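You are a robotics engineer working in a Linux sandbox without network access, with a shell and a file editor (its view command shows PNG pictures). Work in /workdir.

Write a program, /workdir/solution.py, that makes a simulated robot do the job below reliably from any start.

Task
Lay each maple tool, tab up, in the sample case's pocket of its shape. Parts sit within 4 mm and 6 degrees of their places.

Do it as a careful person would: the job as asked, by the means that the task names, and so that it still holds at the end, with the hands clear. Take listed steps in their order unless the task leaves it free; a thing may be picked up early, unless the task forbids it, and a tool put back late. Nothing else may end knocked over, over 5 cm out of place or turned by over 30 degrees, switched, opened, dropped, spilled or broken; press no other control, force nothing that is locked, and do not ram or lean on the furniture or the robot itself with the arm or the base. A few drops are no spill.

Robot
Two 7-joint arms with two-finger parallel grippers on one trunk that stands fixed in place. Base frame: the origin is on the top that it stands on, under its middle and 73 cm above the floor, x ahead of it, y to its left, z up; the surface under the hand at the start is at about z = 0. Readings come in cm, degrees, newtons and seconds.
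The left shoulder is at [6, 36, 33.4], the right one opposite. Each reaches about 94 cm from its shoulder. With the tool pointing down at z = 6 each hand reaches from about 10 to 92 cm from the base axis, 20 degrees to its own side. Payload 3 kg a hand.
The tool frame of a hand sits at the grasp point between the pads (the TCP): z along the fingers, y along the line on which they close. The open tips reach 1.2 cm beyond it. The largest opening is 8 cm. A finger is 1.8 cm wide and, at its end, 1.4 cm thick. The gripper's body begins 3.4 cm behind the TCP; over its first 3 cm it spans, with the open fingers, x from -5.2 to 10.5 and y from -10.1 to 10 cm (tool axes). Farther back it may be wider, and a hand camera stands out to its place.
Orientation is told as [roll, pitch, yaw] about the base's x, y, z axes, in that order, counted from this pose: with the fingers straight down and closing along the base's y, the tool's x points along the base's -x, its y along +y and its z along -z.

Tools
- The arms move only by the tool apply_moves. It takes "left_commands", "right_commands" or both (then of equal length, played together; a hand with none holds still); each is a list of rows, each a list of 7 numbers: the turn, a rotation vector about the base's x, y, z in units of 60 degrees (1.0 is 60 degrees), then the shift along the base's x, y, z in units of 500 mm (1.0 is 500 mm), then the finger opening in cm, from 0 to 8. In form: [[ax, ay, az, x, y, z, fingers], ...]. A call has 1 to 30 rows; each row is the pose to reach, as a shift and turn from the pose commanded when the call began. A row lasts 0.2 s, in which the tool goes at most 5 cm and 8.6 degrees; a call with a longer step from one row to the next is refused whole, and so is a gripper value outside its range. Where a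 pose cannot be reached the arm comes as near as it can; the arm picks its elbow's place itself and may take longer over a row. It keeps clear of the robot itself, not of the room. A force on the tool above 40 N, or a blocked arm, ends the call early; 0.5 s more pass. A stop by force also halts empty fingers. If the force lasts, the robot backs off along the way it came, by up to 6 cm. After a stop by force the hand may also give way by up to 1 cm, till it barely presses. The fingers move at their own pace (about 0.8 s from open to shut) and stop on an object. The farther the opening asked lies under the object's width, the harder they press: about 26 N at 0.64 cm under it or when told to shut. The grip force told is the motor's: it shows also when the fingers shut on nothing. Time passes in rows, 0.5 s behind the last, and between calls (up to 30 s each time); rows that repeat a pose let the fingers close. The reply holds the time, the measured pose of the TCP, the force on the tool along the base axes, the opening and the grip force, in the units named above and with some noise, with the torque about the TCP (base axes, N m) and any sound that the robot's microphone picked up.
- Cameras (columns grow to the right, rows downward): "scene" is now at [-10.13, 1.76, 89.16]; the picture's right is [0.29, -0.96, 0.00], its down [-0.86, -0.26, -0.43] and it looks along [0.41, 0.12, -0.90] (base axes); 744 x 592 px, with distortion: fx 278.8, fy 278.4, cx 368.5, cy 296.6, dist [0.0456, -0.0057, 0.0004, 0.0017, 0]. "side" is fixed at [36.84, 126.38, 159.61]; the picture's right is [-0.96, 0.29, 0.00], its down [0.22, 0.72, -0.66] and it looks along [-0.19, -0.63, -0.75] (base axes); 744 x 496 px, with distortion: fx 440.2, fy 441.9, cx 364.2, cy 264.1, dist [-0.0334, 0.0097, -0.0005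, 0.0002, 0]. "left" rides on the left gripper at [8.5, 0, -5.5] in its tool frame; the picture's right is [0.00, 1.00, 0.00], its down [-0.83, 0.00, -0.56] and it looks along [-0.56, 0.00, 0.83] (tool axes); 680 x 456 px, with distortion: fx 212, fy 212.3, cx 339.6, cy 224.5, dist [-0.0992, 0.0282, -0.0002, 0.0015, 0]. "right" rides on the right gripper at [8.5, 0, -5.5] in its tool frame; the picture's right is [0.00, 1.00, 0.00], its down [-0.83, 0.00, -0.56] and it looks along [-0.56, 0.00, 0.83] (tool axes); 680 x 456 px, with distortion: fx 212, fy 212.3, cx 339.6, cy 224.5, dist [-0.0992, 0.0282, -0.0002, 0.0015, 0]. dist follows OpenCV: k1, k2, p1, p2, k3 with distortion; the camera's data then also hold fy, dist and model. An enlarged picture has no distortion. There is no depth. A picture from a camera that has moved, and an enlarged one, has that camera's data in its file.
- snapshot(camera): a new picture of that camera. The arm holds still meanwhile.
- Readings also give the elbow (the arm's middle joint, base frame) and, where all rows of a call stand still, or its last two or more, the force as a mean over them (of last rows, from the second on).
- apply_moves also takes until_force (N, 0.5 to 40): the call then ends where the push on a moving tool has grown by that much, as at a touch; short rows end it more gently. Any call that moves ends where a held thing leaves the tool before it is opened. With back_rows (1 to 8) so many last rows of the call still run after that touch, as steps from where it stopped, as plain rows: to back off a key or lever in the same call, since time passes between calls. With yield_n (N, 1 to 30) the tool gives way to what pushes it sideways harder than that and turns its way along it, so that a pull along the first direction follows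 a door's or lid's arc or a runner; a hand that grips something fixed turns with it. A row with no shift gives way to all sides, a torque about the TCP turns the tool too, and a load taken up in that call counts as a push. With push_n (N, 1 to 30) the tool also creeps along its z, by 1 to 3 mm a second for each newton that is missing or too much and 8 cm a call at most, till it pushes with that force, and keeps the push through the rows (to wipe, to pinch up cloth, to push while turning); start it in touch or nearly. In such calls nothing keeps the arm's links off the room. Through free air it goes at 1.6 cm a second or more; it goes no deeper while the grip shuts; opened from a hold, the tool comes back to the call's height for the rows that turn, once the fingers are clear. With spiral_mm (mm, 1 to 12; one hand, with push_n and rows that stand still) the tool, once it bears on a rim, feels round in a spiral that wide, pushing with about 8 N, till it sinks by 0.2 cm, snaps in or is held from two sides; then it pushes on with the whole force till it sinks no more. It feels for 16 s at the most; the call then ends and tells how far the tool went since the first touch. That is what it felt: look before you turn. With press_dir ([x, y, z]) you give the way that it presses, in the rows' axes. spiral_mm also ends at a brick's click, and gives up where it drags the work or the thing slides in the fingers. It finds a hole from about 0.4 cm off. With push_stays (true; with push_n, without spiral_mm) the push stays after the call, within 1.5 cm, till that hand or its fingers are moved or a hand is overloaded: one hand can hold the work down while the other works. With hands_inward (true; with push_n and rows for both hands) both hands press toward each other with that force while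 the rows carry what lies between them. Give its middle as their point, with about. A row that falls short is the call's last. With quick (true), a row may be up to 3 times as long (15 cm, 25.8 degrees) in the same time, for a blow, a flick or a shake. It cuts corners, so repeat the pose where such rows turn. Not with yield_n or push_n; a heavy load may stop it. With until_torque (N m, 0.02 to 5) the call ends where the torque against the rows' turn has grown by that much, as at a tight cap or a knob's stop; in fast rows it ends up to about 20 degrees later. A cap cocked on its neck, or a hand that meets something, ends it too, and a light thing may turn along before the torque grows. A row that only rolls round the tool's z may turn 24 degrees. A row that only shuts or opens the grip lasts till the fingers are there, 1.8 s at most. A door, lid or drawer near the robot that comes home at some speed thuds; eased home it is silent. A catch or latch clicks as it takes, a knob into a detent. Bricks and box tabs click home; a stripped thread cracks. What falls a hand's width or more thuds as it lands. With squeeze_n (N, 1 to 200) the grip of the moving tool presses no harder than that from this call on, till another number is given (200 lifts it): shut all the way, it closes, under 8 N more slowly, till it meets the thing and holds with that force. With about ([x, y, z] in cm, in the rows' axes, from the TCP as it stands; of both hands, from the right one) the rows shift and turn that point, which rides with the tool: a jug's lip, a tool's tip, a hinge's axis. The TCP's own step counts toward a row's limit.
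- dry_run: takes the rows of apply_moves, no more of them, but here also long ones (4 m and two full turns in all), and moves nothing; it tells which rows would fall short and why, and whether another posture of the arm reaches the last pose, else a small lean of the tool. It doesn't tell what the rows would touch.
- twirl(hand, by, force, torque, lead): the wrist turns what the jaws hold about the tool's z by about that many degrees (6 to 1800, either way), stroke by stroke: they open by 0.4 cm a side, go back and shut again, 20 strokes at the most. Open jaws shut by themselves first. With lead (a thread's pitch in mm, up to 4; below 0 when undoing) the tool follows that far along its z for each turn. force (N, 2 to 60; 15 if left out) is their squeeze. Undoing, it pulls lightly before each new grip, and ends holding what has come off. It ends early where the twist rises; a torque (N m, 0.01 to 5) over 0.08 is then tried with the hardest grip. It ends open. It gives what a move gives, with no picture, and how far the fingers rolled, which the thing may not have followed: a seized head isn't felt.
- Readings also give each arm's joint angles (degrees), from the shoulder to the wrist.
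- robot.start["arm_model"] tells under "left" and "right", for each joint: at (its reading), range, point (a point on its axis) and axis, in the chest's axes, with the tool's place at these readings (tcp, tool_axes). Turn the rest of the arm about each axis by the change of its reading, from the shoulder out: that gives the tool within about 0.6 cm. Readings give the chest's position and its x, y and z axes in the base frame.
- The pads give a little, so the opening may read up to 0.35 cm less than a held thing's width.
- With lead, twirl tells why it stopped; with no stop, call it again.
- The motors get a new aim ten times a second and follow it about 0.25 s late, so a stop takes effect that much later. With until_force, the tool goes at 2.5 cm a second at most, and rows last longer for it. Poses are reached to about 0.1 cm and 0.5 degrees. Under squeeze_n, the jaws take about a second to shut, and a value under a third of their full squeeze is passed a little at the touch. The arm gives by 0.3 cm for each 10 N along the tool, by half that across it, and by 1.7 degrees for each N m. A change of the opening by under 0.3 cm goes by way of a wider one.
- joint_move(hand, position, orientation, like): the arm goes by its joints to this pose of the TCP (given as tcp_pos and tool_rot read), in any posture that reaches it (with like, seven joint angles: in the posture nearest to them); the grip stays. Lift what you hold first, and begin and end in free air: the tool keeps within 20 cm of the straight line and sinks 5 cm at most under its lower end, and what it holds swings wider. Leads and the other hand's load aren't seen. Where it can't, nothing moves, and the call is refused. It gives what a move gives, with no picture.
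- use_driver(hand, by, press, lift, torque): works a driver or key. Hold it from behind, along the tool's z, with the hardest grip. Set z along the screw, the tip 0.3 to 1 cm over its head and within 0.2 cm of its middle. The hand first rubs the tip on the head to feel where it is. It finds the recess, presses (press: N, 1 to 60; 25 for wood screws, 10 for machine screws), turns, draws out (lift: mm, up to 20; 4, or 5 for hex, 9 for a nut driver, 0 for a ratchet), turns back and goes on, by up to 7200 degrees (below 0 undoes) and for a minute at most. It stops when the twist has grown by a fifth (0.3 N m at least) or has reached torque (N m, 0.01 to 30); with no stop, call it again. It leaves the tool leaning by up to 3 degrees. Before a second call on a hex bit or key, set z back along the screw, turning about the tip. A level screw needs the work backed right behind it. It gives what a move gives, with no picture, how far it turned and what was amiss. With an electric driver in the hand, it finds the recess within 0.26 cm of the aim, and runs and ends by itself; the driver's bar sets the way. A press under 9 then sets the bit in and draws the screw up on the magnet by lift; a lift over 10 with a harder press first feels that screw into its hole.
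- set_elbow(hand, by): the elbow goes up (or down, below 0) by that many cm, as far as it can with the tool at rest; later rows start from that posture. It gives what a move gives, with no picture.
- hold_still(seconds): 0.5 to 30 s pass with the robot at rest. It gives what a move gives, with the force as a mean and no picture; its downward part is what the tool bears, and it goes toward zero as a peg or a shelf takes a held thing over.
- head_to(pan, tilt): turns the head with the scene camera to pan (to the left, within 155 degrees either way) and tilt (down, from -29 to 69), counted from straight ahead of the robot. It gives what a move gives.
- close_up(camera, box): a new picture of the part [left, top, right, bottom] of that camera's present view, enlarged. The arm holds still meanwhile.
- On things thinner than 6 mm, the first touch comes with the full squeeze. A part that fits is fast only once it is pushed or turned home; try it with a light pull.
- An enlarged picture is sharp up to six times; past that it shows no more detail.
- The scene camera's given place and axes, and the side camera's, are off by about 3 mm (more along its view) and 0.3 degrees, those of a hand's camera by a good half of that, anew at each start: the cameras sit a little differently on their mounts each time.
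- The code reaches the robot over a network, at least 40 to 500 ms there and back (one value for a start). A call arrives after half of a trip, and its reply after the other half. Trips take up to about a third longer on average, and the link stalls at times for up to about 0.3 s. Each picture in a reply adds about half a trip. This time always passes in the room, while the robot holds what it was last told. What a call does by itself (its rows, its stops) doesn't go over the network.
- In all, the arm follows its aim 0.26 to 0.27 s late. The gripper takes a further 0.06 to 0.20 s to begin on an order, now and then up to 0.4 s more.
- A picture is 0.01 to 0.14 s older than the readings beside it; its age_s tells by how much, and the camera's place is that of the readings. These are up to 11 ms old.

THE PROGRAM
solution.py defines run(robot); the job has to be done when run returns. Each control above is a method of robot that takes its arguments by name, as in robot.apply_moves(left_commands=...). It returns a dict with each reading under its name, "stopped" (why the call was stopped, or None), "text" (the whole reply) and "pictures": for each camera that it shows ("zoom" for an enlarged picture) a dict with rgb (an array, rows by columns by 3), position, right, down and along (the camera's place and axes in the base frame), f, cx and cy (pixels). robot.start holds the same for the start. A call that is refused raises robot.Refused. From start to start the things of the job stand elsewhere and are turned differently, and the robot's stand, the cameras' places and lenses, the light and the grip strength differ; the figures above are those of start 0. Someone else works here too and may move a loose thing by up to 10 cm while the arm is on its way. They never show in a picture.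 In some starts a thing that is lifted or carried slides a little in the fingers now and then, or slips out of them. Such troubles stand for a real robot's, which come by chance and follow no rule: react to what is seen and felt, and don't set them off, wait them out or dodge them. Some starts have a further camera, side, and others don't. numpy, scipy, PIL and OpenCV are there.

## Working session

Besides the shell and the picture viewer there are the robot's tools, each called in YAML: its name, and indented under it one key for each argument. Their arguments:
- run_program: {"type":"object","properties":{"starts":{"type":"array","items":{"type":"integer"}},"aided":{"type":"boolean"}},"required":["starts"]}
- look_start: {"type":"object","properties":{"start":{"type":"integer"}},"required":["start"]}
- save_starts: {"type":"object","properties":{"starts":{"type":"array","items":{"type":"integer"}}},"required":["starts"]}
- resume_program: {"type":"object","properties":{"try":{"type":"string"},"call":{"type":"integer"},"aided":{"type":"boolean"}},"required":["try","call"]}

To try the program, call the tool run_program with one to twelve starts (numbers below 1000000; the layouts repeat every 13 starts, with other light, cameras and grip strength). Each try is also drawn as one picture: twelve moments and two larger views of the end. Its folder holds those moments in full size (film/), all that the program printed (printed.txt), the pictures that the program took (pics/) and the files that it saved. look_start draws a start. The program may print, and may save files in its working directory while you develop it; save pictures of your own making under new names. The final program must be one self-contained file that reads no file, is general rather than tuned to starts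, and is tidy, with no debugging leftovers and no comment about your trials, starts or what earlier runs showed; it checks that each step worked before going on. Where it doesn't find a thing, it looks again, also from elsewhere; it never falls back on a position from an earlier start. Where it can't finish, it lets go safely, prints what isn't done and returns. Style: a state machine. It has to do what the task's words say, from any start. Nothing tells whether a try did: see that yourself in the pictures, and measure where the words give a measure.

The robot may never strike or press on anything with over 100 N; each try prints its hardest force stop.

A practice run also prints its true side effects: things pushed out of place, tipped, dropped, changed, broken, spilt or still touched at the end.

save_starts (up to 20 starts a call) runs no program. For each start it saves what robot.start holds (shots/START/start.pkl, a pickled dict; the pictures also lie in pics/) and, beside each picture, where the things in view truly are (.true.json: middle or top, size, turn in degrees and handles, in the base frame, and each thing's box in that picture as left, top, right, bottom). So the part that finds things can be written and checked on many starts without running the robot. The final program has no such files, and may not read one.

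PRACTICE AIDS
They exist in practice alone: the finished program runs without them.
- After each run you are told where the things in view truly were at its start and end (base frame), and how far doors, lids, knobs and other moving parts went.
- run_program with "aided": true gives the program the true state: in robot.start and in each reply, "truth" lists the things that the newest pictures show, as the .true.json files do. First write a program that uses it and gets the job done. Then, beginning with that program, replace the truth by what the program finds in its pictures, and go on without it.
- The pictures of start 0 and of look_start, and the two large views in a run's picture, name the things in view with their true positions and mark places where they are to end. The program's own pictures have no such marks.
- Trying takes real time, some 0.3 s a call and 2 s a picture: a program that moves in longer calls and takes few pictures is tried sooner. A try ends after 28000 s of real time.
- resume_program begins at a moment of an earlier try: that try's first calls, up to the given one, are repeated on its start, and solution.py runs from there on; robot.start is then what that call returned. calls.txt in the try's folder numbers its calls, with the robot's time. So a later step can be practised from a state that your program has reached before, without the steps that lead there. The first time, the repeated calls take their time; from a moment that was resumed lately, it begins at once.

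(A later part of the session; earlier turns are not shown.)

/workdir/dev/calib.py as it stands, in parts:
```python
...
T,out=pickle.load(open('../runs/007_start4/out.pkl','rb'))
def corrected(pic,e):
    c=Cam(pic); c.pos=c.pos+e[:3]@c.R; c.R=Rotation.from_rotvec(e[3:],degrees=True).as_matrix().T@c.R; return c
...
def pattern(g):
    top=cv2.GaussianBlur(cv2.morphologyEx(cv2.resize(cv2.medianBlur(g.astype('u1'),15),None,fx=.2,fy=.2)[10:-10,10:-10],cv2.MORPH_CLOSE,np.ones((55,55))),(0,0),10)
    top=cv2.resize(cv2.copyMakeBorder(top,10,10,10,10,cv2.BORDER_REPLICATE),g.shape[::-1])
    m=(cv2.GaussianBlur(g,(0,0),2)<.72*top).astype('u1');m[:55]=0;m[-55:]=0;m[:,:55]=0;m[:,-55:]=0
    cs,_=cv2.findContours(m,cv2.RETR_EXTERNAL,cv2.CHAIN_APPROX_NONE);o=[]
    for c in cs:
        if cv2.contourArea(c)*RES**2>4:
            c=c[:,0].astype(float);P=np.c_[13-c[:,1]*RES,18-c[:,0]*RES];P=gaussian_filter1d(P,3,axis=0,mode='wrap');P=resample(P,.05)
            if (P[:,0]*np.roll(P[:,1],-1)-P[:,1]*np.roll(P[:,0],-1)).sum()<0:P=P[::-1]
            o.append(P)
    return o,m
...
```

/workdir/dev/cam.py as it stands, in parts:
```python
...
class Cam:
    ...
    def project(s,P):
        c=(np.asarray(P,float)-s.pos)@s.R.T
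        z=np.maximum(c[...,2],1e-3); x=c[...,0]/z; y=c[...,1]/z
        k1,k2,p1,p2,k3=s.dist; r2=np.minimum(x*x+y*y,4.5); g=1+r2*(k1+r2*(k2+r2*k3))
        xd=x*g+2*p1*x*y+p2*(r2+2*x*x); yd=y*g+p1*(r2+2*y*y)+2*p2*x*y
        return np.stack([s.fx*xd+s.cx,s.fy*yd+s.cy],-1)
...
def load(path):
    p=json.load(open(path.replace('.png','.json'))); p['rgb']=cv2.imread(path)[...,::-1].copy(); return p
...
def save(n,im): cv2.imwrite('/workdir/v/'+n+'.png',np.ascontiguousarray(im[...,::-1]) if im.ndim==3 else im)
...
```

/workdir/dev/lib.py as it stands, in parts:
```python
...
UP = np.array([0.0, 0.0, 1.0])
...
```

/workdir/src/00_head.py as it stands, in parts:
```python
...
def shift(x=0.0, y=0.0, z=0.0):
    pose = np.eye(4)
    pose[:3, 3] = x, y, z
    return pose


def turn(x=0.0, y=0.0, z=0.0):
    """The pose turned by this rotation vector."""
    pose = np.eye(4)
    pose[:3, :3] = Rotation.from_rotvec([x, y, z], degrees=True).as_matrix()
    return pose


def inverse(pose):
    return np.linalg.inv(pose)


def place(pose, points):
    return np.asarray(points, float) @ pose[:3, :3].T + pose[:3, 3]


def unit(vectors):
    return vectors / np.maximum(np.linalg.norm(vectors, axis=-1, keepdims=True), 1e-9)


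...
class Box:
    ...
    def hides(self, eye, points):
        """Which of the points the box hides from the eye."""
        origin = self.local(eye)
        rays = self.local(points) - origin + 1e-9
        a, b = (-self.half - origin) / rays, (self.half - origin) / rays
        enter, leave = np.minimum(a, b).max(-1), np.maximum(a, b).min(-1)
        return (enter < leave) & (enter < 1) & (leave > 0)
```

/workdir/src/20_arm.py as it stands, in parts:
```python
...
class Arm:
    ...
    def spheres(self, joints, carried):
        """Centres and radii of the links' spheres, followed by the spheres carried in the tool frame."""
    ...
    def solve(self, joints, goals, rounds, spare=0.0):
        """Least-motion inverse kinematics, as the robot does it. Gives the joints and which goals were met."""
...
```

View /workdir/v/a.png

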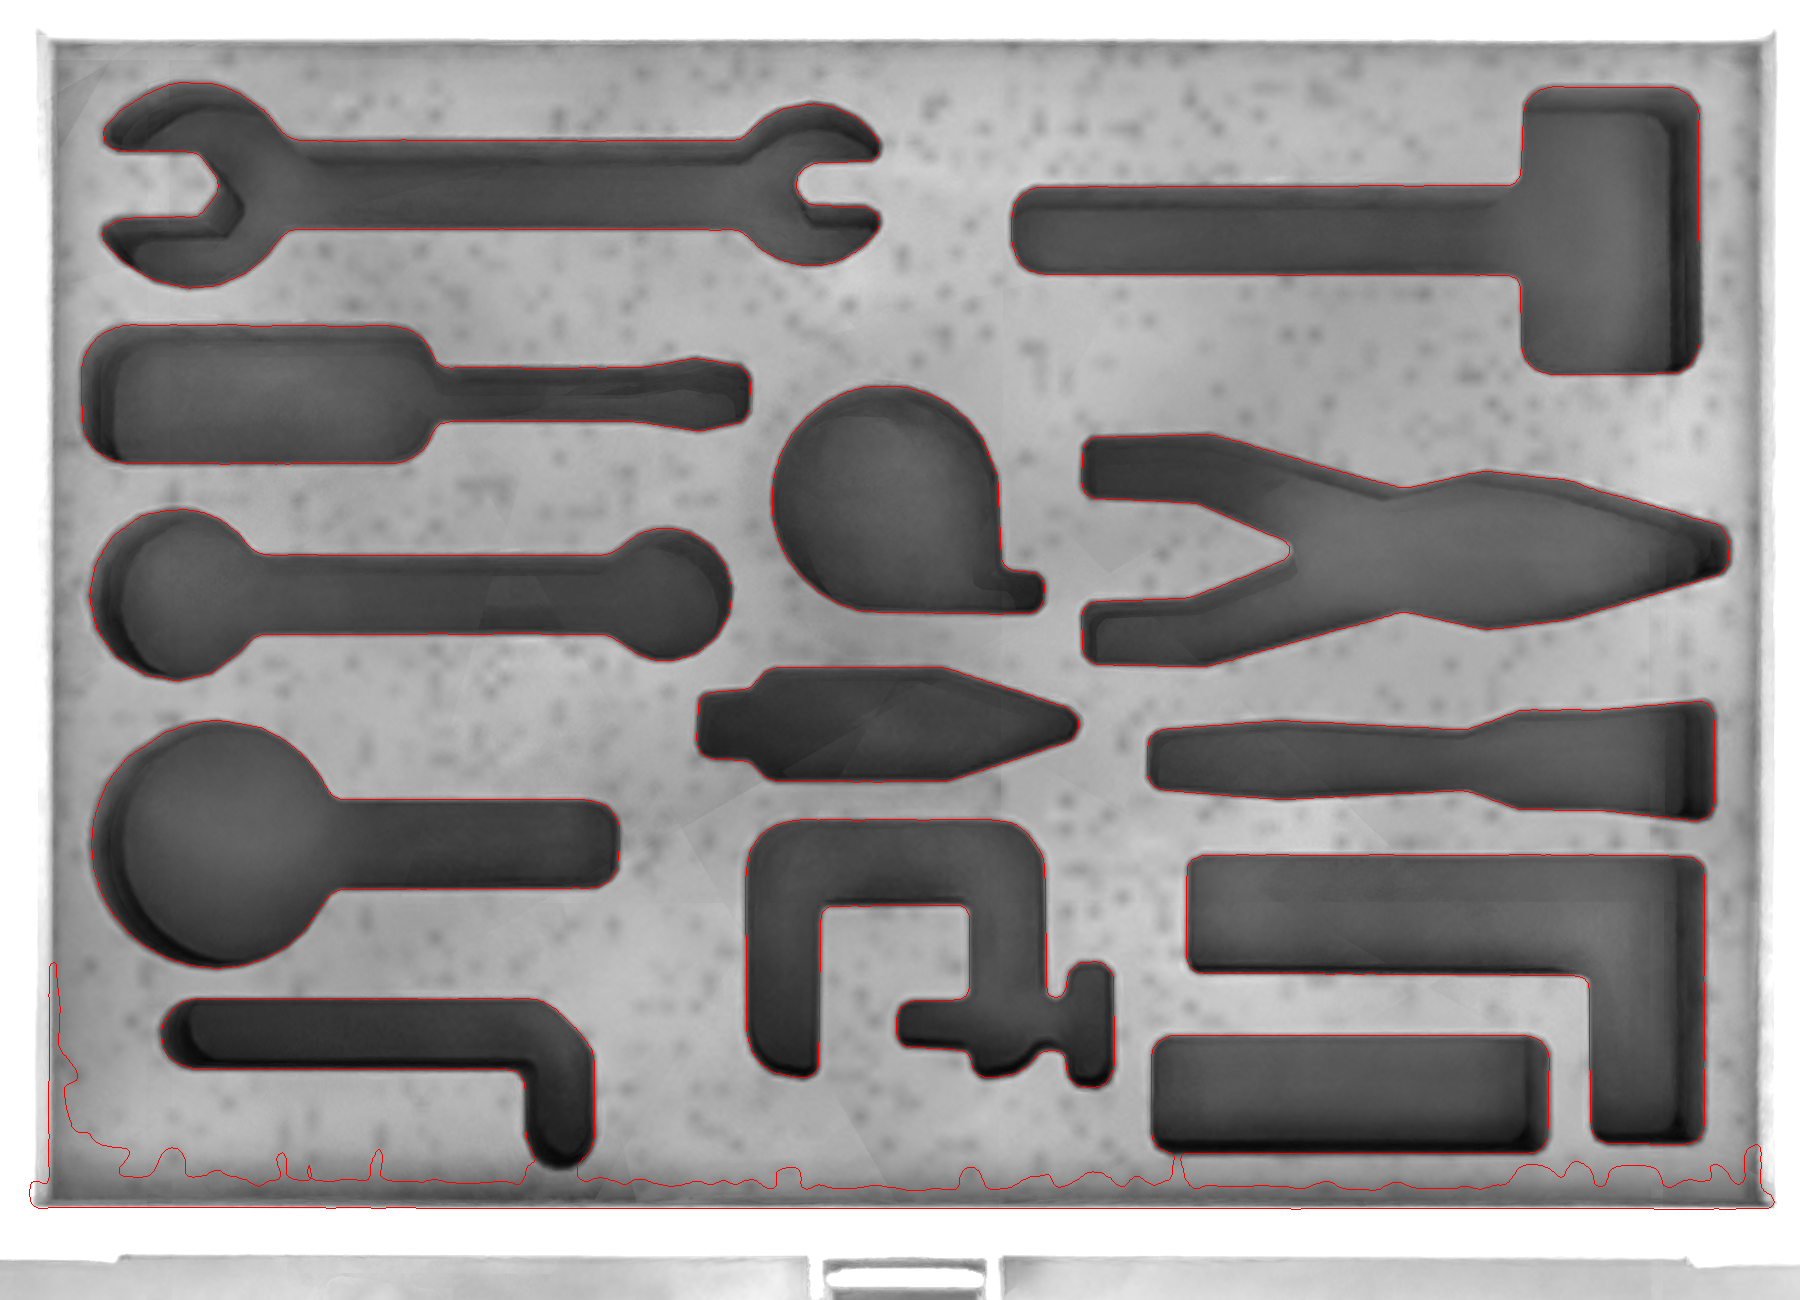

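```bash
cd /workdir/dev; sed -i 's/m\[:55\]=0;m\[-55:\]=0;m\[:,:55\]=0;m\[:,-55:\]=0/m[:70]=0;m[1171:]=0;m[1156:,600:]=0;m[1120:,:500]=0;m[:,:72]=0;m[:,-60:]=0;m=cv2.morphologyEx(m,cv2.MORPH_OPEN,np.ones((15,15)))/' calib.py; python3 calib.py 2>&1 | tail -2; cp ../v/a.png ../v/pockets.png
python3 - <<'E'
from calib import *
x,pk=pickle.load(open('calib.pkl','rb'));print(len(pk))
for p in pk: print((p.max(0)+p.min(0))/2,p.max(0)-p.min(0))
ims=[]
for n,t in T.items():
    if not n.startswith('maple'):continue
    F=shift(*t['centre'][:2])@turn(z=t['yaw']);row=[]
    for o in out:
        if o['tag']==n:
            c=corrected(o['pic'],x[:6] if o['hand']=='left' else x[6:12])
            Y,X=np.mgrid[3.2:-3.2:-.04,-8:8:.04];uv=c.project(place(F,np.stack([X,Y,X*0+1.2],-1))).astype('f4')
            im=cv2.remap(c.rgb,uv[...,0],uv[...,1],cv2.INTER_CUBIC)
            a,b=t['size'][:2];cv2.rectangle(im,(round((8-a/2)/.04),round((3.2-b/2)/.04)),(round((8+a/2)/.04),round((3.2+b/2)/.04)),(255,0,0),1)
            row.append(im)
    row+=[row[0]*0]*5;ims.append(np.hstack(row[:4]))
save('a',np.vstack(ims))
E
```

```text
[ 0.045  0.086 -0.54  -0.007 -0.117  0.099  0.032 -0.207  0.252  0.025  0.225 -0.078  5.82   0.002 -0.002  0.001  0.039  0.005] [0.202 0.136 0.214 0.123 0.265 0.146 0.191 0.144 0.246 0.284 0.232 0.191 0.235 0.119 0.142 0.218 0.182 0.192 0.248 0.276 0.271 0.314]
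[ 0.045  0.086 -0.541 -0.008 -0.118  0.099  0.032 -0.207  0.252  0.025  0.224 -0.077  5.82   0.002 -0.002  0.     0.039  0.005] [0.202 0.135 0.214 0.122 0.269 0.146 0.191 0.145 0.248 0.283 0.234 0.191 0.232 0.119 0.142 0.219 0.181 0.193 0.249 0.284 0.268 0.315]
13
[-8.877 -8.995] [2.371 7.967]
[-9.063 10.446] [4.205 8.668]
[ -6.979 -10.896] [ 5.794 10.373]
[-6.059 -0.593] [5.359 7.371]
[-3.879 10.894] [ 4.956 10.562]
[ -2.211 -10.612] [ 2.376 11.351]
[-1.48   0.254] [2.301 7.637]
[1.108 9.794] [ 3.407 12.83 ]
[  1.996 -10.096] [ 4.645 12.948]
[ 3.003 -0.155] [4.55  5.447]
[5.124 9.695] [ 2.789 13.382]
[ 8.391 -9.103] [ 5.763 13.767]
[9.304 8.183] [ 4.108 15.534]
```

View /workdir/v/a.png

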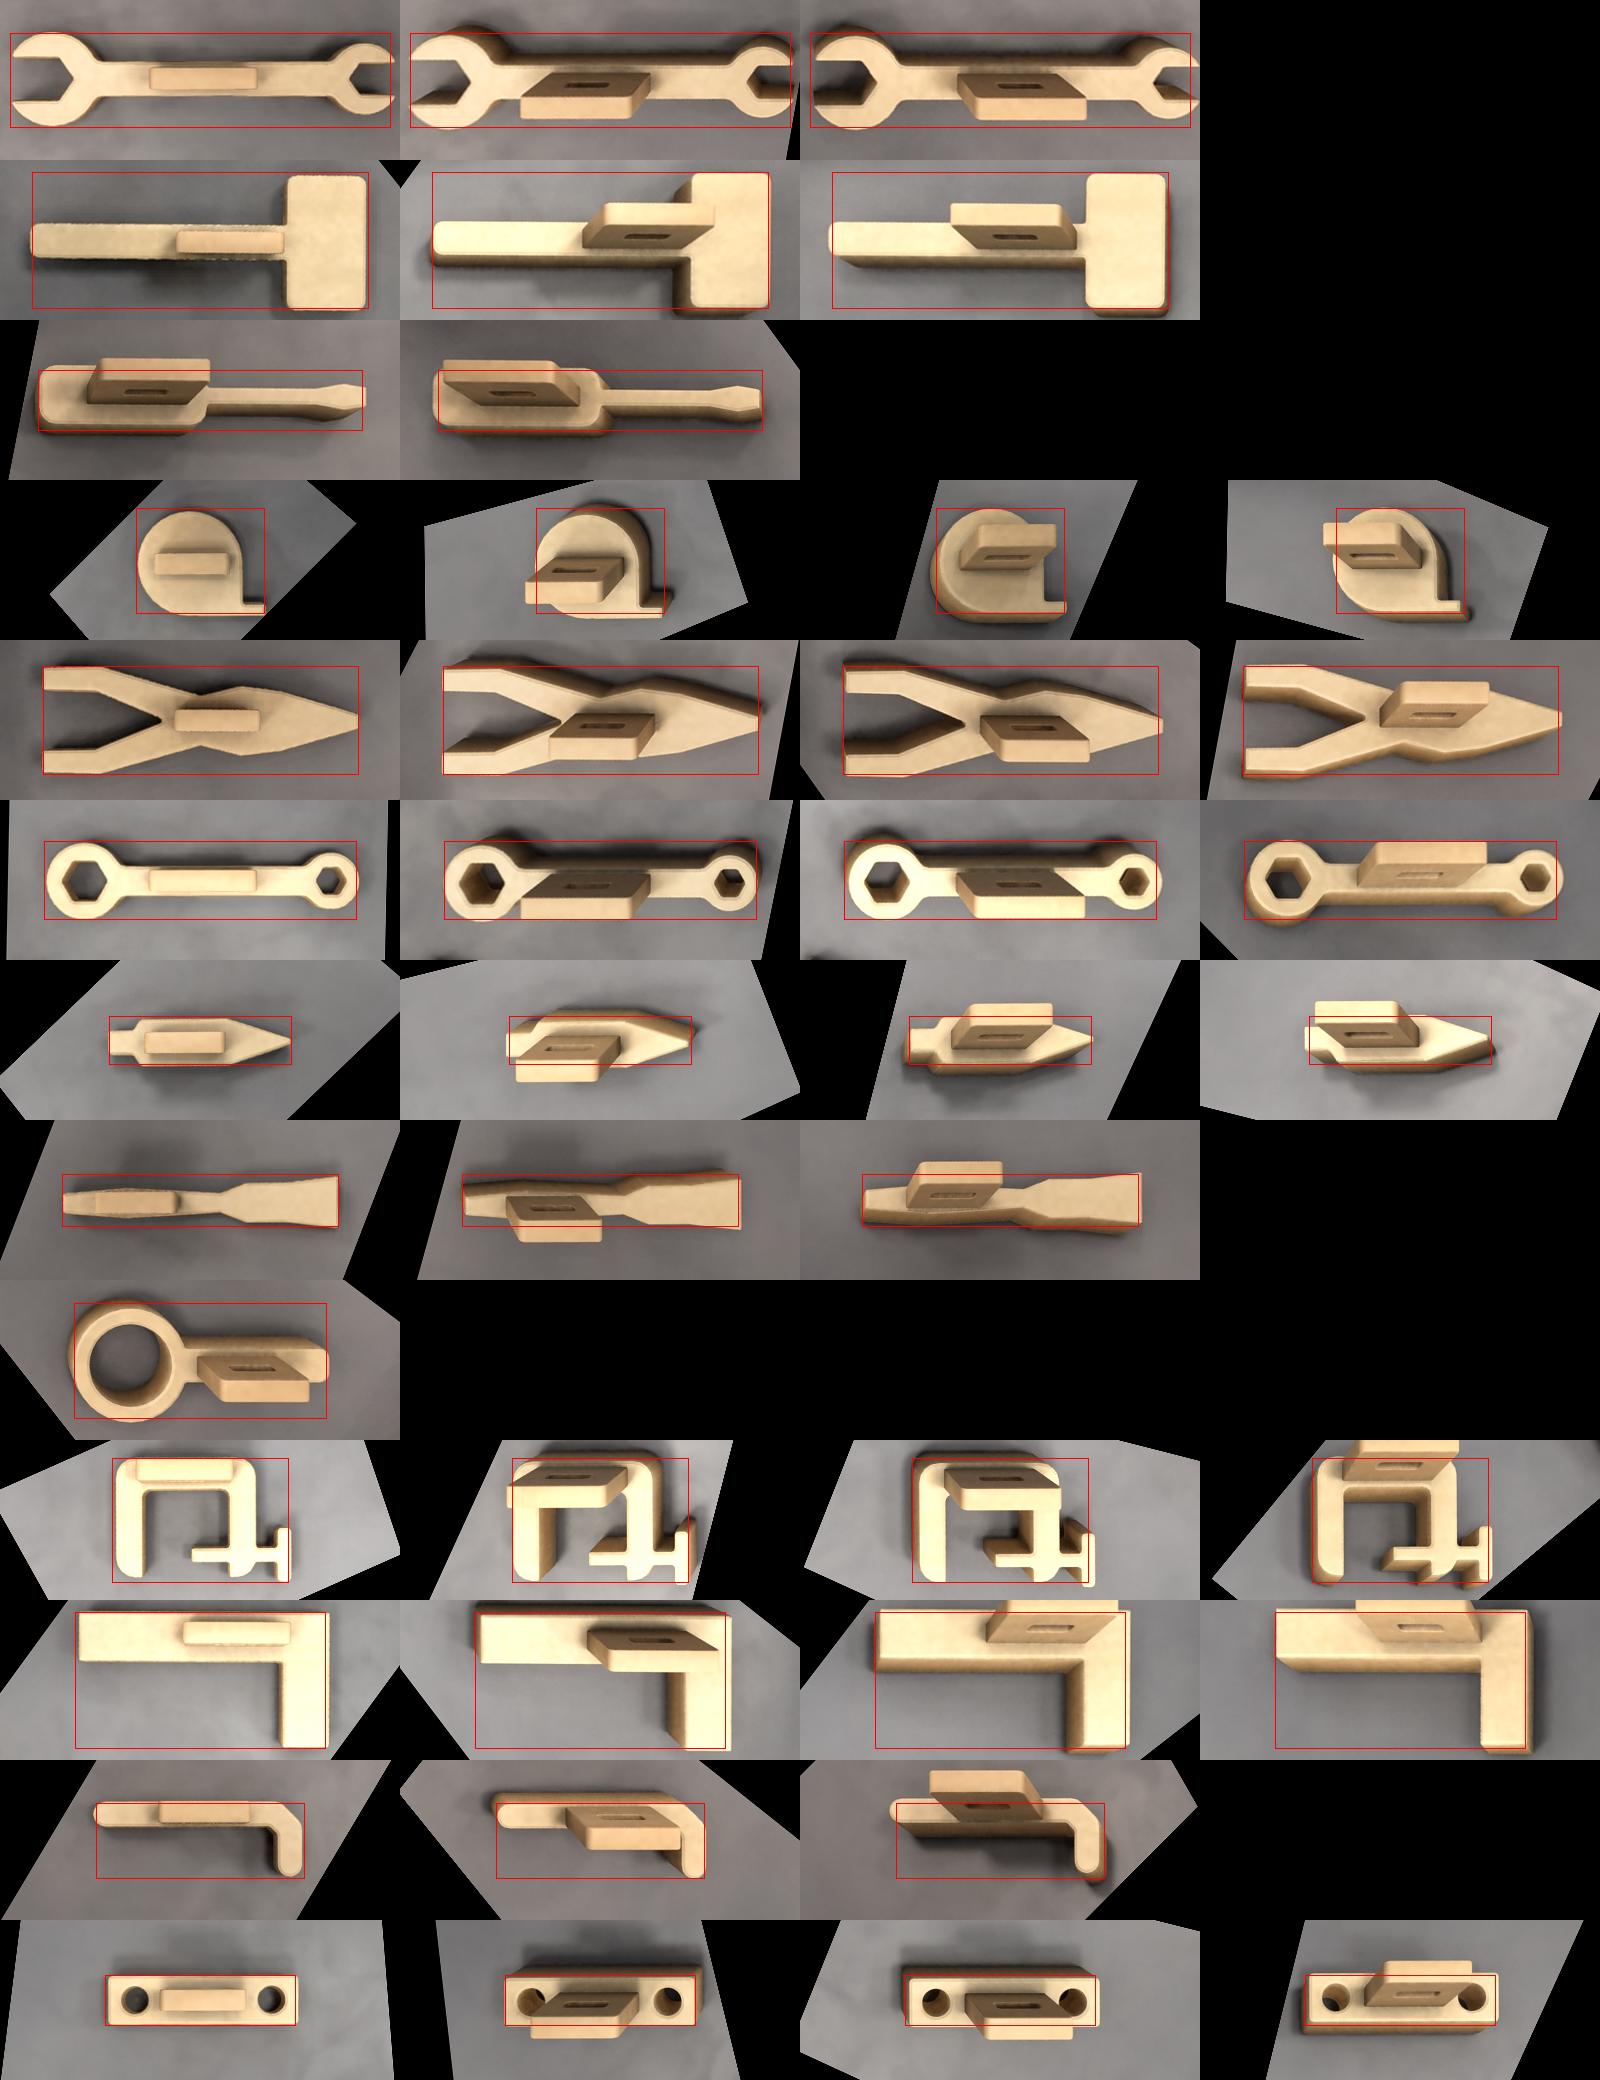

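```bash
cd /workdir/src; cat > 30_vision.py <<'E'


# ---------------------------------------------------------------- vision

class Camera:
    """A picture's geometry. `pose` has the axes right, down and along."""

    def __init__(self, picture, pose=None):
        if pose is None:
            pose = shift(*picture["position"])
            axes = np.transpose([picture["right"], picture["down"], picture["along"]])
            pose[:3, :3] = Rotation.from_matrix(axes).as_matrix()
        self.pose = pose
        self.size = np.array(picture["rgb"].shape[1::-1])
        self.focal = np.array([picture["f"], picture.get("fy", picture["f"])], float)
        self.centre = np.array([picture["cx"], picture["cy"]], float)
        self.distortion = np.array(picture.get("dist", np.zeros(5)), float)

    @property
    def eye(self):
        return self.pose[:3, 3]

    def project(self, points):
        local = (points - self.eye) @ self.pose[:3, :3]
        x, y = np.moveaxis(local[..., :2] / np.maximum(local[..., 2:], 0.01), -1, 0)
        k1, k2, p1, p2, k3 = self.distortion
        square = np.minimum(x * x + y * y, 5.0)
        gain = 1 + square * (k1 + square * (k2 + square * k3))
        bent = [x * gain + 2 * p1 * x * y + p2 * (square + 2 * x * x),
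                y * gain + p1 * (square + 2 * y * y) + 2 * p2 * x * y]
        return np.clip(np.stack(bent, -1) * self.focal + self.centre, -3e4, 3e4)

    def on_level(self, pixels, height):
        """Where the rays through these pixels meet a level plane."""
        flat = ((np.asarray(pixels, float) - self.centre) / self.focal).reshape(-1, 1, 2)
        flat = cv2.undistortPoints(flat, np.eye(3), self.distortion)[:, 0]
        rays = np.c_[flat, np.ones(len(flat))] @ self.pose[:3, :3].T
        return self.eye + rays * (height - self.eye[2]) / np.minimum(rays[:, 2:], -1e-3)

    def frames(self, points, border=3):
        pixels = self.project(points)
        return ((pixels >= border) & (pixels < self.size - border)).all(-1)

    def scale(self, point):
        """Pixels to the cm at this point."""
        return self.focal[0] / np.linalg.norm(point - self.eye)


def hidden(eye, points, boxes, spheres):
    """Which points the boxes and spheres hide from the eye."""
    lengths = np.linalg.norm(points - eye, axis=1)
    offsets = spheres[:, :3] - eye
    along = np.clip(((points - eye) / lengths[:, None]) @ offsets.T, 0, lengths[:, None])
    misses = (offsets ** 2).sum(1) - 2 * along * (((points - eye) / lengths[:, None]) @ offsets.T) + along ** 2
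    result = (misses < spheres[:, 3] ** 2).any(1)
    for box in boxes:
        result |= box.hides(eye, points)
    return result


class View(Camera):
    """A picture, with what stood in the way when it was taken."""

    def __init__(self, picture, boxes=(), spheres=np.zeros((0, 4)), correction=np.eye(4)):
        super().__init__(picture)
        self.reported, self.pose = self.pose, self.pose @ correction
        self.boxes, self.spheres = boxes, spheres
        self.rgb = cv2.GaussianBlur(np.asarray(picture["rgb"], np.float32), (0, 0), 0.7)
        self.light = np.log(self.rgb.mean(2) + 10)
        red, blue = self.rgb[..., 0], self.rgb[..., 2] * self.grey_ratio()
        self.wood = np.clip(((red - blue) / (red + blue + 25) - 0.03) / 0.08, 0, 1)

    def grey_ratio(self):
        """Red over blue of the grey table and foam, which gives the colour cast."""
        pixels = np.mgrid[4:self.size[0]:12, 4:self.size[1]:12].reshape(2, -1).T
        colours = self.rgb[pixels[:, 1], pixels[:, 0]] + 1
        ratios = colours[:, 0] / colours[:, 2]
        ground = self.on_level(pixels, 0)
        grey = (colours.min(1) > 30) & (colours.max(1) < 235) & (ratios < 1.3)
        table = grey & (np.abs(ground[:, :2] - [32, 0]) < [42, 65]).all(1)
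        chosen = table if table.sum() > 50 else grey
        return float(np.median(ratios[chosen])) if chosen.any() else 1.0

    def sees(self, points):
        return self.frames(points) & ~hidden(self.eye, points, self.boxes, self.spheres)

    def sample(self, image, points):
        pixels = self.project(points)
        return map_coordinates(image, [pixels[..., 1], pixels[..., 0]], order=1, mode="nearest")


def find_edges(image, pixels, normals, reach):
    """Along each normal, the offset of the strongest nearby fall in the image, and its height."""
    count = int(np.clip(2 * reach, 5, 24))
    spacing = max(reach / count, 0.5)
    steps = np.arange(-count - 3, count + 4) * spacing
    lines = pixels[:, None] + normals[:, None] * steps[:, None]
    profile = map_coordinates(image, [lines[..., 1], lines[..., 0]], order=1, mode="nearest")
    fall = (profile[:, :-4] + profile[:, 1:-3] - profile[:, 3:-1] - profile[:, 4:]) / 2
    steps = steps[2:-2]
    best = (fall * (1 - 0.4 * (steps / steps[-1]) ** 2))[:, 1:-1].argmax(1) + 1
    before, at, after = (fall[np.arange(len(best)), best + k] for k in (-1, 0, 1))
    return steps[best] + spacing * np.clip((before - after) / (2 * (before - 2 * at + after) - 1e-6), -1, 1), at


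def robust_step(jacobian, offsets, spread, prior, drift):
    """Least-squares step that discounts outliers; `prior` is each unknown's spread, `drift` its value so far."""
    step = np.zeros(len(prior))
    for _ in range(5):
        weights = 1 / (spread ** 2 + (offsets - jacobian @ step) ** 2)
        normal = jacobian.T @ (jacobian * weights[:, None]) + np.diag(prior ** -2.0)
        step = np.linalg.solve(normal, jacobian.T @ (weights * offsets) - drift / prior ** 2)
    return step


def twist(values):
    return shift(*values[:3]) @ turn(*values[3:])


def draw_shape(shape, to_pixels, size):
    """The shape's silhouette; `to_pixels` takes points of its frame to the pixels of a mask of this size."""
    mask = np.zeros(size[::-1], np.uint8)
    corners = np.round(to_pixels(shape.corners) * 16).astype(np.int32)
    for loops in shape.faces:
        cv2.fillPoly(mask, [corners[loop] for loop in loops], 1, cv2.LINE_8, 4)
    for wall in corners[shape.walls]:
        cv2.fillConvexPoly(mask, wall, 1, cv2.LINE_8, 4)
    return mask


def silhouette(view, shape, pose):
    """Points of the shape on its silhouette, their outward normals in the picture, and which are in sight."""
    points = place(pose, shape.edge_points)
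    pixels = view.project(points)
    along = unit(view.project(points + 0.05 * shape.edge_directions @ pose[:3, :3].T) - pixels)
    normals = along[:, ::-1] * [1, -1]
    low = pixels.min(0)
    zoom = min(25 / view.scale(pose[:3, 3]), 500 / (np.ptp(pixels, axis=0).max() + 1))
    size = (np.ptp(pixels, axis=0) * zoom).astype(int) + 16
    mask = draw_shape(shape, lambda p: np.clip((view.project(place(pose, p)) - low) * zoom + 8, -999, 999), size)

    def covered(offset):
        column, row = np.round((pixels - low) * zoom + 8 + normals * offset).astype(int).T
        return mask[row, column] > 0

    ahead, behind = covered(1.8) | covered(5), covered(-1.8) | covered(-5)
    rim = ahead != behind
    normals = np.where(ahead[:, None], -normals, normals)
    return shape.edge_points[rim], normals[rim], view.sees(points[rim] + 0.15 * UP)


@dataclass
class Match:
    """A shape fitted to pictures: `seen` is the share of its silhouette in sight, `agreement` the share of that
    which lies on an edge of wood."""
    shape: object
    pose: np.ndarray
    agreement: float
    seen: float
    length: float

    @property
    def score(self):
        return self.length * (2 * self.agreement - 1)

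    def good(self, seen=0.45):
        return self.agreement > 0.75 and self.seen > seen


LYING = np.array([3, 3, 1e-3, 1e-3, 1e-3, 20])
FREE = np.array([3, 3, 1.0, 8, 8, 20])


def fit_shape(views, shape, pose, spread=LYING, axes=np.eye(4), reaches=(0.7, 0.4, 0.25, 0.15)):
    """Move the pose until the shape's silhouette lies on the edges of wood in the views.

    `spread` tells how far the pose may be off along and about the given axes, set at the shape's tab."""
    pivot = axes.copy()
    pivot[:3, 3] = place(pose, shape.tab)
    start, values = inverse(pivot) @ pose, np.zeros(6)
    for reach in reaches:
        jacobians, offsets, count, hits, total = [], [], 0, 0, 0
        for view in views:
            points, normals, seen = silhouette(view, shape, pose)
            points, normals, total = points[seen], normals[seen], total + len(seen)
            scale = view.scale(pivot[:3, 3])
            pixels = view.project(place(pose, points))
            offset, strength = find_edges(view.wood, pixels, normals, reach * scale)
            found = strength > 0.3
            count += len(found)
            hits += np.sum(found & (np.abs(offset) < 0.6 + 0.08 * scale))
            moved = [view.project(place(pivot @ twist(values + 0.01 * e) @ start, points)) for e in np.eye(6)]
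            jacobians.append(((moved - pixels) * normals).sum(-1).T[found] / 0.01 / scale)
            offsets.append(offset[found] / scale)
        values += robust_step(np.vstack(jacobians), np.concatenate(offsets), reach / 3, spread / 4, values)
        pose = pivot @ twist(values) @ start
    return Match(shape, pose, hits / max(count, 1), count / max(total, 1), count * EDGE_SPACING / len(views))
E
cd ../dev; cat > outl.py <<'E'
from calib import *
x,pk=pickle.load(open('calib.pkl','rb'))
names=['pocket level','angle key','try square','clamp','magnifier','dusting brush','plumb bob','ring spanner','pliers','tape measure','stubby driver','mallet','open spanner']
res={}
for n,p in zip(names,pk):
    q=np.c_[-p[:,1],p[:,0]];c=(q.max(0)+q.min(0))/2;q=q-c
    m=np.zeros((1400,3400),'u1');cv2.fillPoly(m,[np.round((q/.005+[1700,700])).astype('i4')],1)
    d=cv2.distanceTransform(m,cv2.DIST_L2,0)*.005
    sym=n in('pocket level','magnifier','dusting brush','plumb bob','ring spanner','pliers','stubby driver','mallet','open spanner')
    if sym: d=(d+np.roll(d[::-1],1,0))/2
    k=(d>.18).astype('u1')
    if sym:k[:700]=0
    cs=max(cv2.findContours(k,cv2.RETR_EXTERNAL,cv2.CHAIN_APPROX_NONE)[0],key=len)
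    P=(cv2.approxPolyDP(cs,5.5,True)[:,0]-[1700,700])*.005
    print(n,c.round(2),len(P),[tuple(float(v) for v in r) for r in (P*10).round(1)])
E
python3 outl.py
```

```text
pocket level [ 8.99 -8.88] 8 [(-38.0, 0.0), (-37.8, 8.0), (-36.9, 9.4), (-35.2, 10.0), (35.1, 10.0), (37.1, 9.2), (37.9, 7.2), (37.8, 0.0)]
angle key [-10.45  -9.06] 23 [(41.3, -7.2), (40.0, -9.6), (37.9, -10.9), (35.9, -11.1), (33.1, -10.2), (31.4, -6.2), (30.8, 4.8), (29.8, 6.8), (27.4, 8.3), (24.8, 8.6), (-36.3, 8.8), (-39.0, 9.5), (-40.6, 10.7), (-41.3, 12.3), (-41.4, 14.8), (-39.4, 18.0), (-38.1, 18.8), (-36.0, 19.2), (30.0, 19.2), (32.1, 18.8), (35.0, 17.0), (38.4, 13.6), (41.2, 9.8)]
try square [10.9  -6.98] 20 [(49.6, -26.4), (47.9, -27.2), (32.4, -26.9), (31.3, -26.2), (30.9, -23.9), (30.6, 2.5), (30.0, 4.4), (28.7, 5.7), (26.2, 6.5), (-49.1, 7.2), (-49.6, 7.8), (-50.0, 9.4), (-49.6, 26.3), (-48.5, 26.9), (14.0, 27.2), (45.4, 26.9), (49.4, 26.4), (50.0, 24.8), (50.0, 15.8), (50.0, -24.1)]
clamp [ 0.59 -6.06] 56 [(34.2, -24.3), (32.8, -25.0), (29.8, -24.4), (28.4, -19.7), (27.2, -18.4), (25.6, -17.8), (22.0, -18.0), (16.6, -22.2), (11.4, -23.1), (10.2, -22.2), (9.2, -19.3), (7.4, -17.9), (-3.8, -17.0), (-4.6, -16.6), (-5.0, -14.2), (-4.2, -11.7), (-2.7, -11.2), (6.3, -10.9), (8.2, -10.0), (9.2, -8.4), (9.6, -6.1), (9.5, 8.4), (7.8, 10.6), (5.0, 11.4), (-19.4, 11.2), (-22.1, 10.2), (-23.3, 8.6), (-23.7, 6.7), (-24.2, -22.2), (-25.0, -23.0), (-26.4, -23.0), (-31.5, -21.6), (-32.8, -20.6), (-34.1, -18.6), (-35.0, -14.6), (-35.0, 16.4), (-34.4, 19.5), (-33.1, 21.8), (-30.5, 23.9), (-25.5, 25.0), (11.5, 25.0), (15.6, 24.4), (17.3, 23.6), (20.2, 20.1), (21.0, 17.6), (21.5, -6.4), (22.2, -8.9), (23.8, -10.4), (25.9, -10.5), (27.4, -9.8), (28.2, -8.8), (29.4, -4.8), (30.2, -3.8), (33.4, -3.5), (34.8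, -4.7), (35.0, -22.0)]
magnifier [-10.89  -3.88] 19 [(-51.0, 0.0), (-50.6, 4.8), (-49.2, 9.1), (-47.6, 12.2), (-44.6, 16.0), (-37.1, 21.0), (-32.4, 22.5), (-28.0, 23.0), (-20.2, 21.7), (-15.0, 19.2), (-11.2, 15.8), (-6.8, 9.5), (-5.4, 8.1), (-4.0, 7.4), (46.5, 7.0), (48.4, 6.6), (50.0, 5.4), (50.7, 4.1), (50.9, 0.0)]
dusting brush [10.61 -2.21] 12 [(-55.0, 0.1), (-54.8, 3.1), (-53.5, 4.2), (-31.4, 6.0), (6.6, 4.4), (9.4, 5.0), (18.4, 8.2), (33.5, 8.2), (52.4, 10.0), (54.2, 9.8), (54.9, 7.5), (55.0, 0.0)]
plumb bob [-0.25 -1.48] 11 [(-36.3, 2.3), (-35.6, 4.6), (-27.5, 5.6), (-26.0, 6.5), (-23.4, 9.0), (-22.2, 9.6), (10.4, 9.6), (34.6, 2.0), (36.0, 1.0), (36.4, 0.0), (-36.2, 0.0)]
ring spanner [-9.79  1.11] 20 [(-62.4, 0.0), (-61.1, 5.8), (-57.9, 10.7), (-53.2, 14.0), (-47.2, 15.3), (-44.0, 15.0), (-40.7, 14.1), (-36.1, 11.0), (-32.2, 7.2), (-30.9, 6.6), (-28.0, 6.1), (38.2, 6.1), (41.5, 7.2), (47.1, 10.8), (49.5, 11.4), (52.2, 11.4), (55.8, 10.4), (59.0, 8.1), (61.3, 4.8), (62.4, 0.0)]
pliers [10.1  2. ] 18 [(-62.7, 19.6), (-62.2, 20.6), (-61.0, 21.0), (-39.3, 21.3), (-1.0, 10.7), (1.4, 10.8), (15.8, 14.0), (31.6, 12.2), (61.3, 3.5), (62.6, 2.2), (63.0, 0.0), (-21.2, 0.0), (-21.8, 2.0), (-23.2, 3.4), (-41.1, 10.8), (-44.7, 11.4), (-62.1, 12.2), (-63.0, 13.6)]
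tape measure [0.15 3.  ] 29 [(25.0, -20.2), (24.0, -20.8), (-8.4, -20.5), (-12.0, -19.5), (-16.8, -17.0), (-20.0, -14.1), (-22.5, -10.8), (-24.2, -7.6), (-25.2, -3.6), (-25.4, 0.9), (-24.8, 5.6), (-23.7, 8.8), (-21.8, 12.0), (-19.2, 15.0), (-16.0, 17.7), (-11.5, 20.0), (-8.8, 20.8), (-1.0, 20.8), (3.0, 19.7), (7.2, 17.7), (10.8, 14.6), (12.4, 12.7), (15.9, 5.0), (16.8, -10.4), (17.3, -13.2), (18.6, -14.8), (19.8, -15.6), (25.1, -16.6), (25.4, -18.1)]
stubby driver [-9.7   5.12] 18 [(-65.0, 4.6), (-64.3, 7.5), (-63.0, 9.5), (-60.6, 11.2), (-57.9, 12.0), (-5.9, 12.0), (-3.2, 11.7), (-0.8, 10.6), (0.6, 9.2), (2.7, 5.6), (4.0, 4.4), (5.7, 3.7), (43.7, 3.6), (56.5, 5.4), (64.2, 3.8), (65.0, 2.7), (65.1, 0.0), (-65.0, 0.0)]
mallet [9.1  8.39] 16 [(-67.0, 0.0), (-66.9, 2.9), (-65.8, 5.4), (-64.4, 6.4), (-62.2, 6.9), (31.0, 7.3), (33.1, 8.2), (34.6, 10.4), (35.2, 23.4), (35.8, 25.0), (37.2, 26.4), (39.7, 27.0), (62.8, 26.8), (65.4, 25.7), (66.9, 23.0), (66.8, 0.0)]
open spanner [-8.18  9.3 ] 34 [(-75.8, 10.3), (-73.0, 13.4), (-67.6, 17.0), (-63.4, 18.4), (-59.6, 18.7), (-55.0, 18.2), (-50.7, 16.4), (-46.7, 13.5), (-42.2, 8.4), (-39.2, 7.2), (48.4, 7.2), (51.4, 8.0), (54.7, 11.1), (58.2, 13.2), (63.9, 14.4), (67.5, 14.0), (70.7, 12.6), (74.7, 9.5), (75.8, 7.3), (75.5, 6.8), (73.8, 6.3), (65.2, 6.0), (63.0, 5.6), (61.6, 4.8), (60.1, 2.9), (59.2, 0.0), (-52.8, 0.0), (-53.2, 2.0), (-54.0, 3.6), (-56.1, 6.2), (-58.2, 7.8), (-60.6, 8.3), (-73.1, 8.6), (-75.0, 9.2)]
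```

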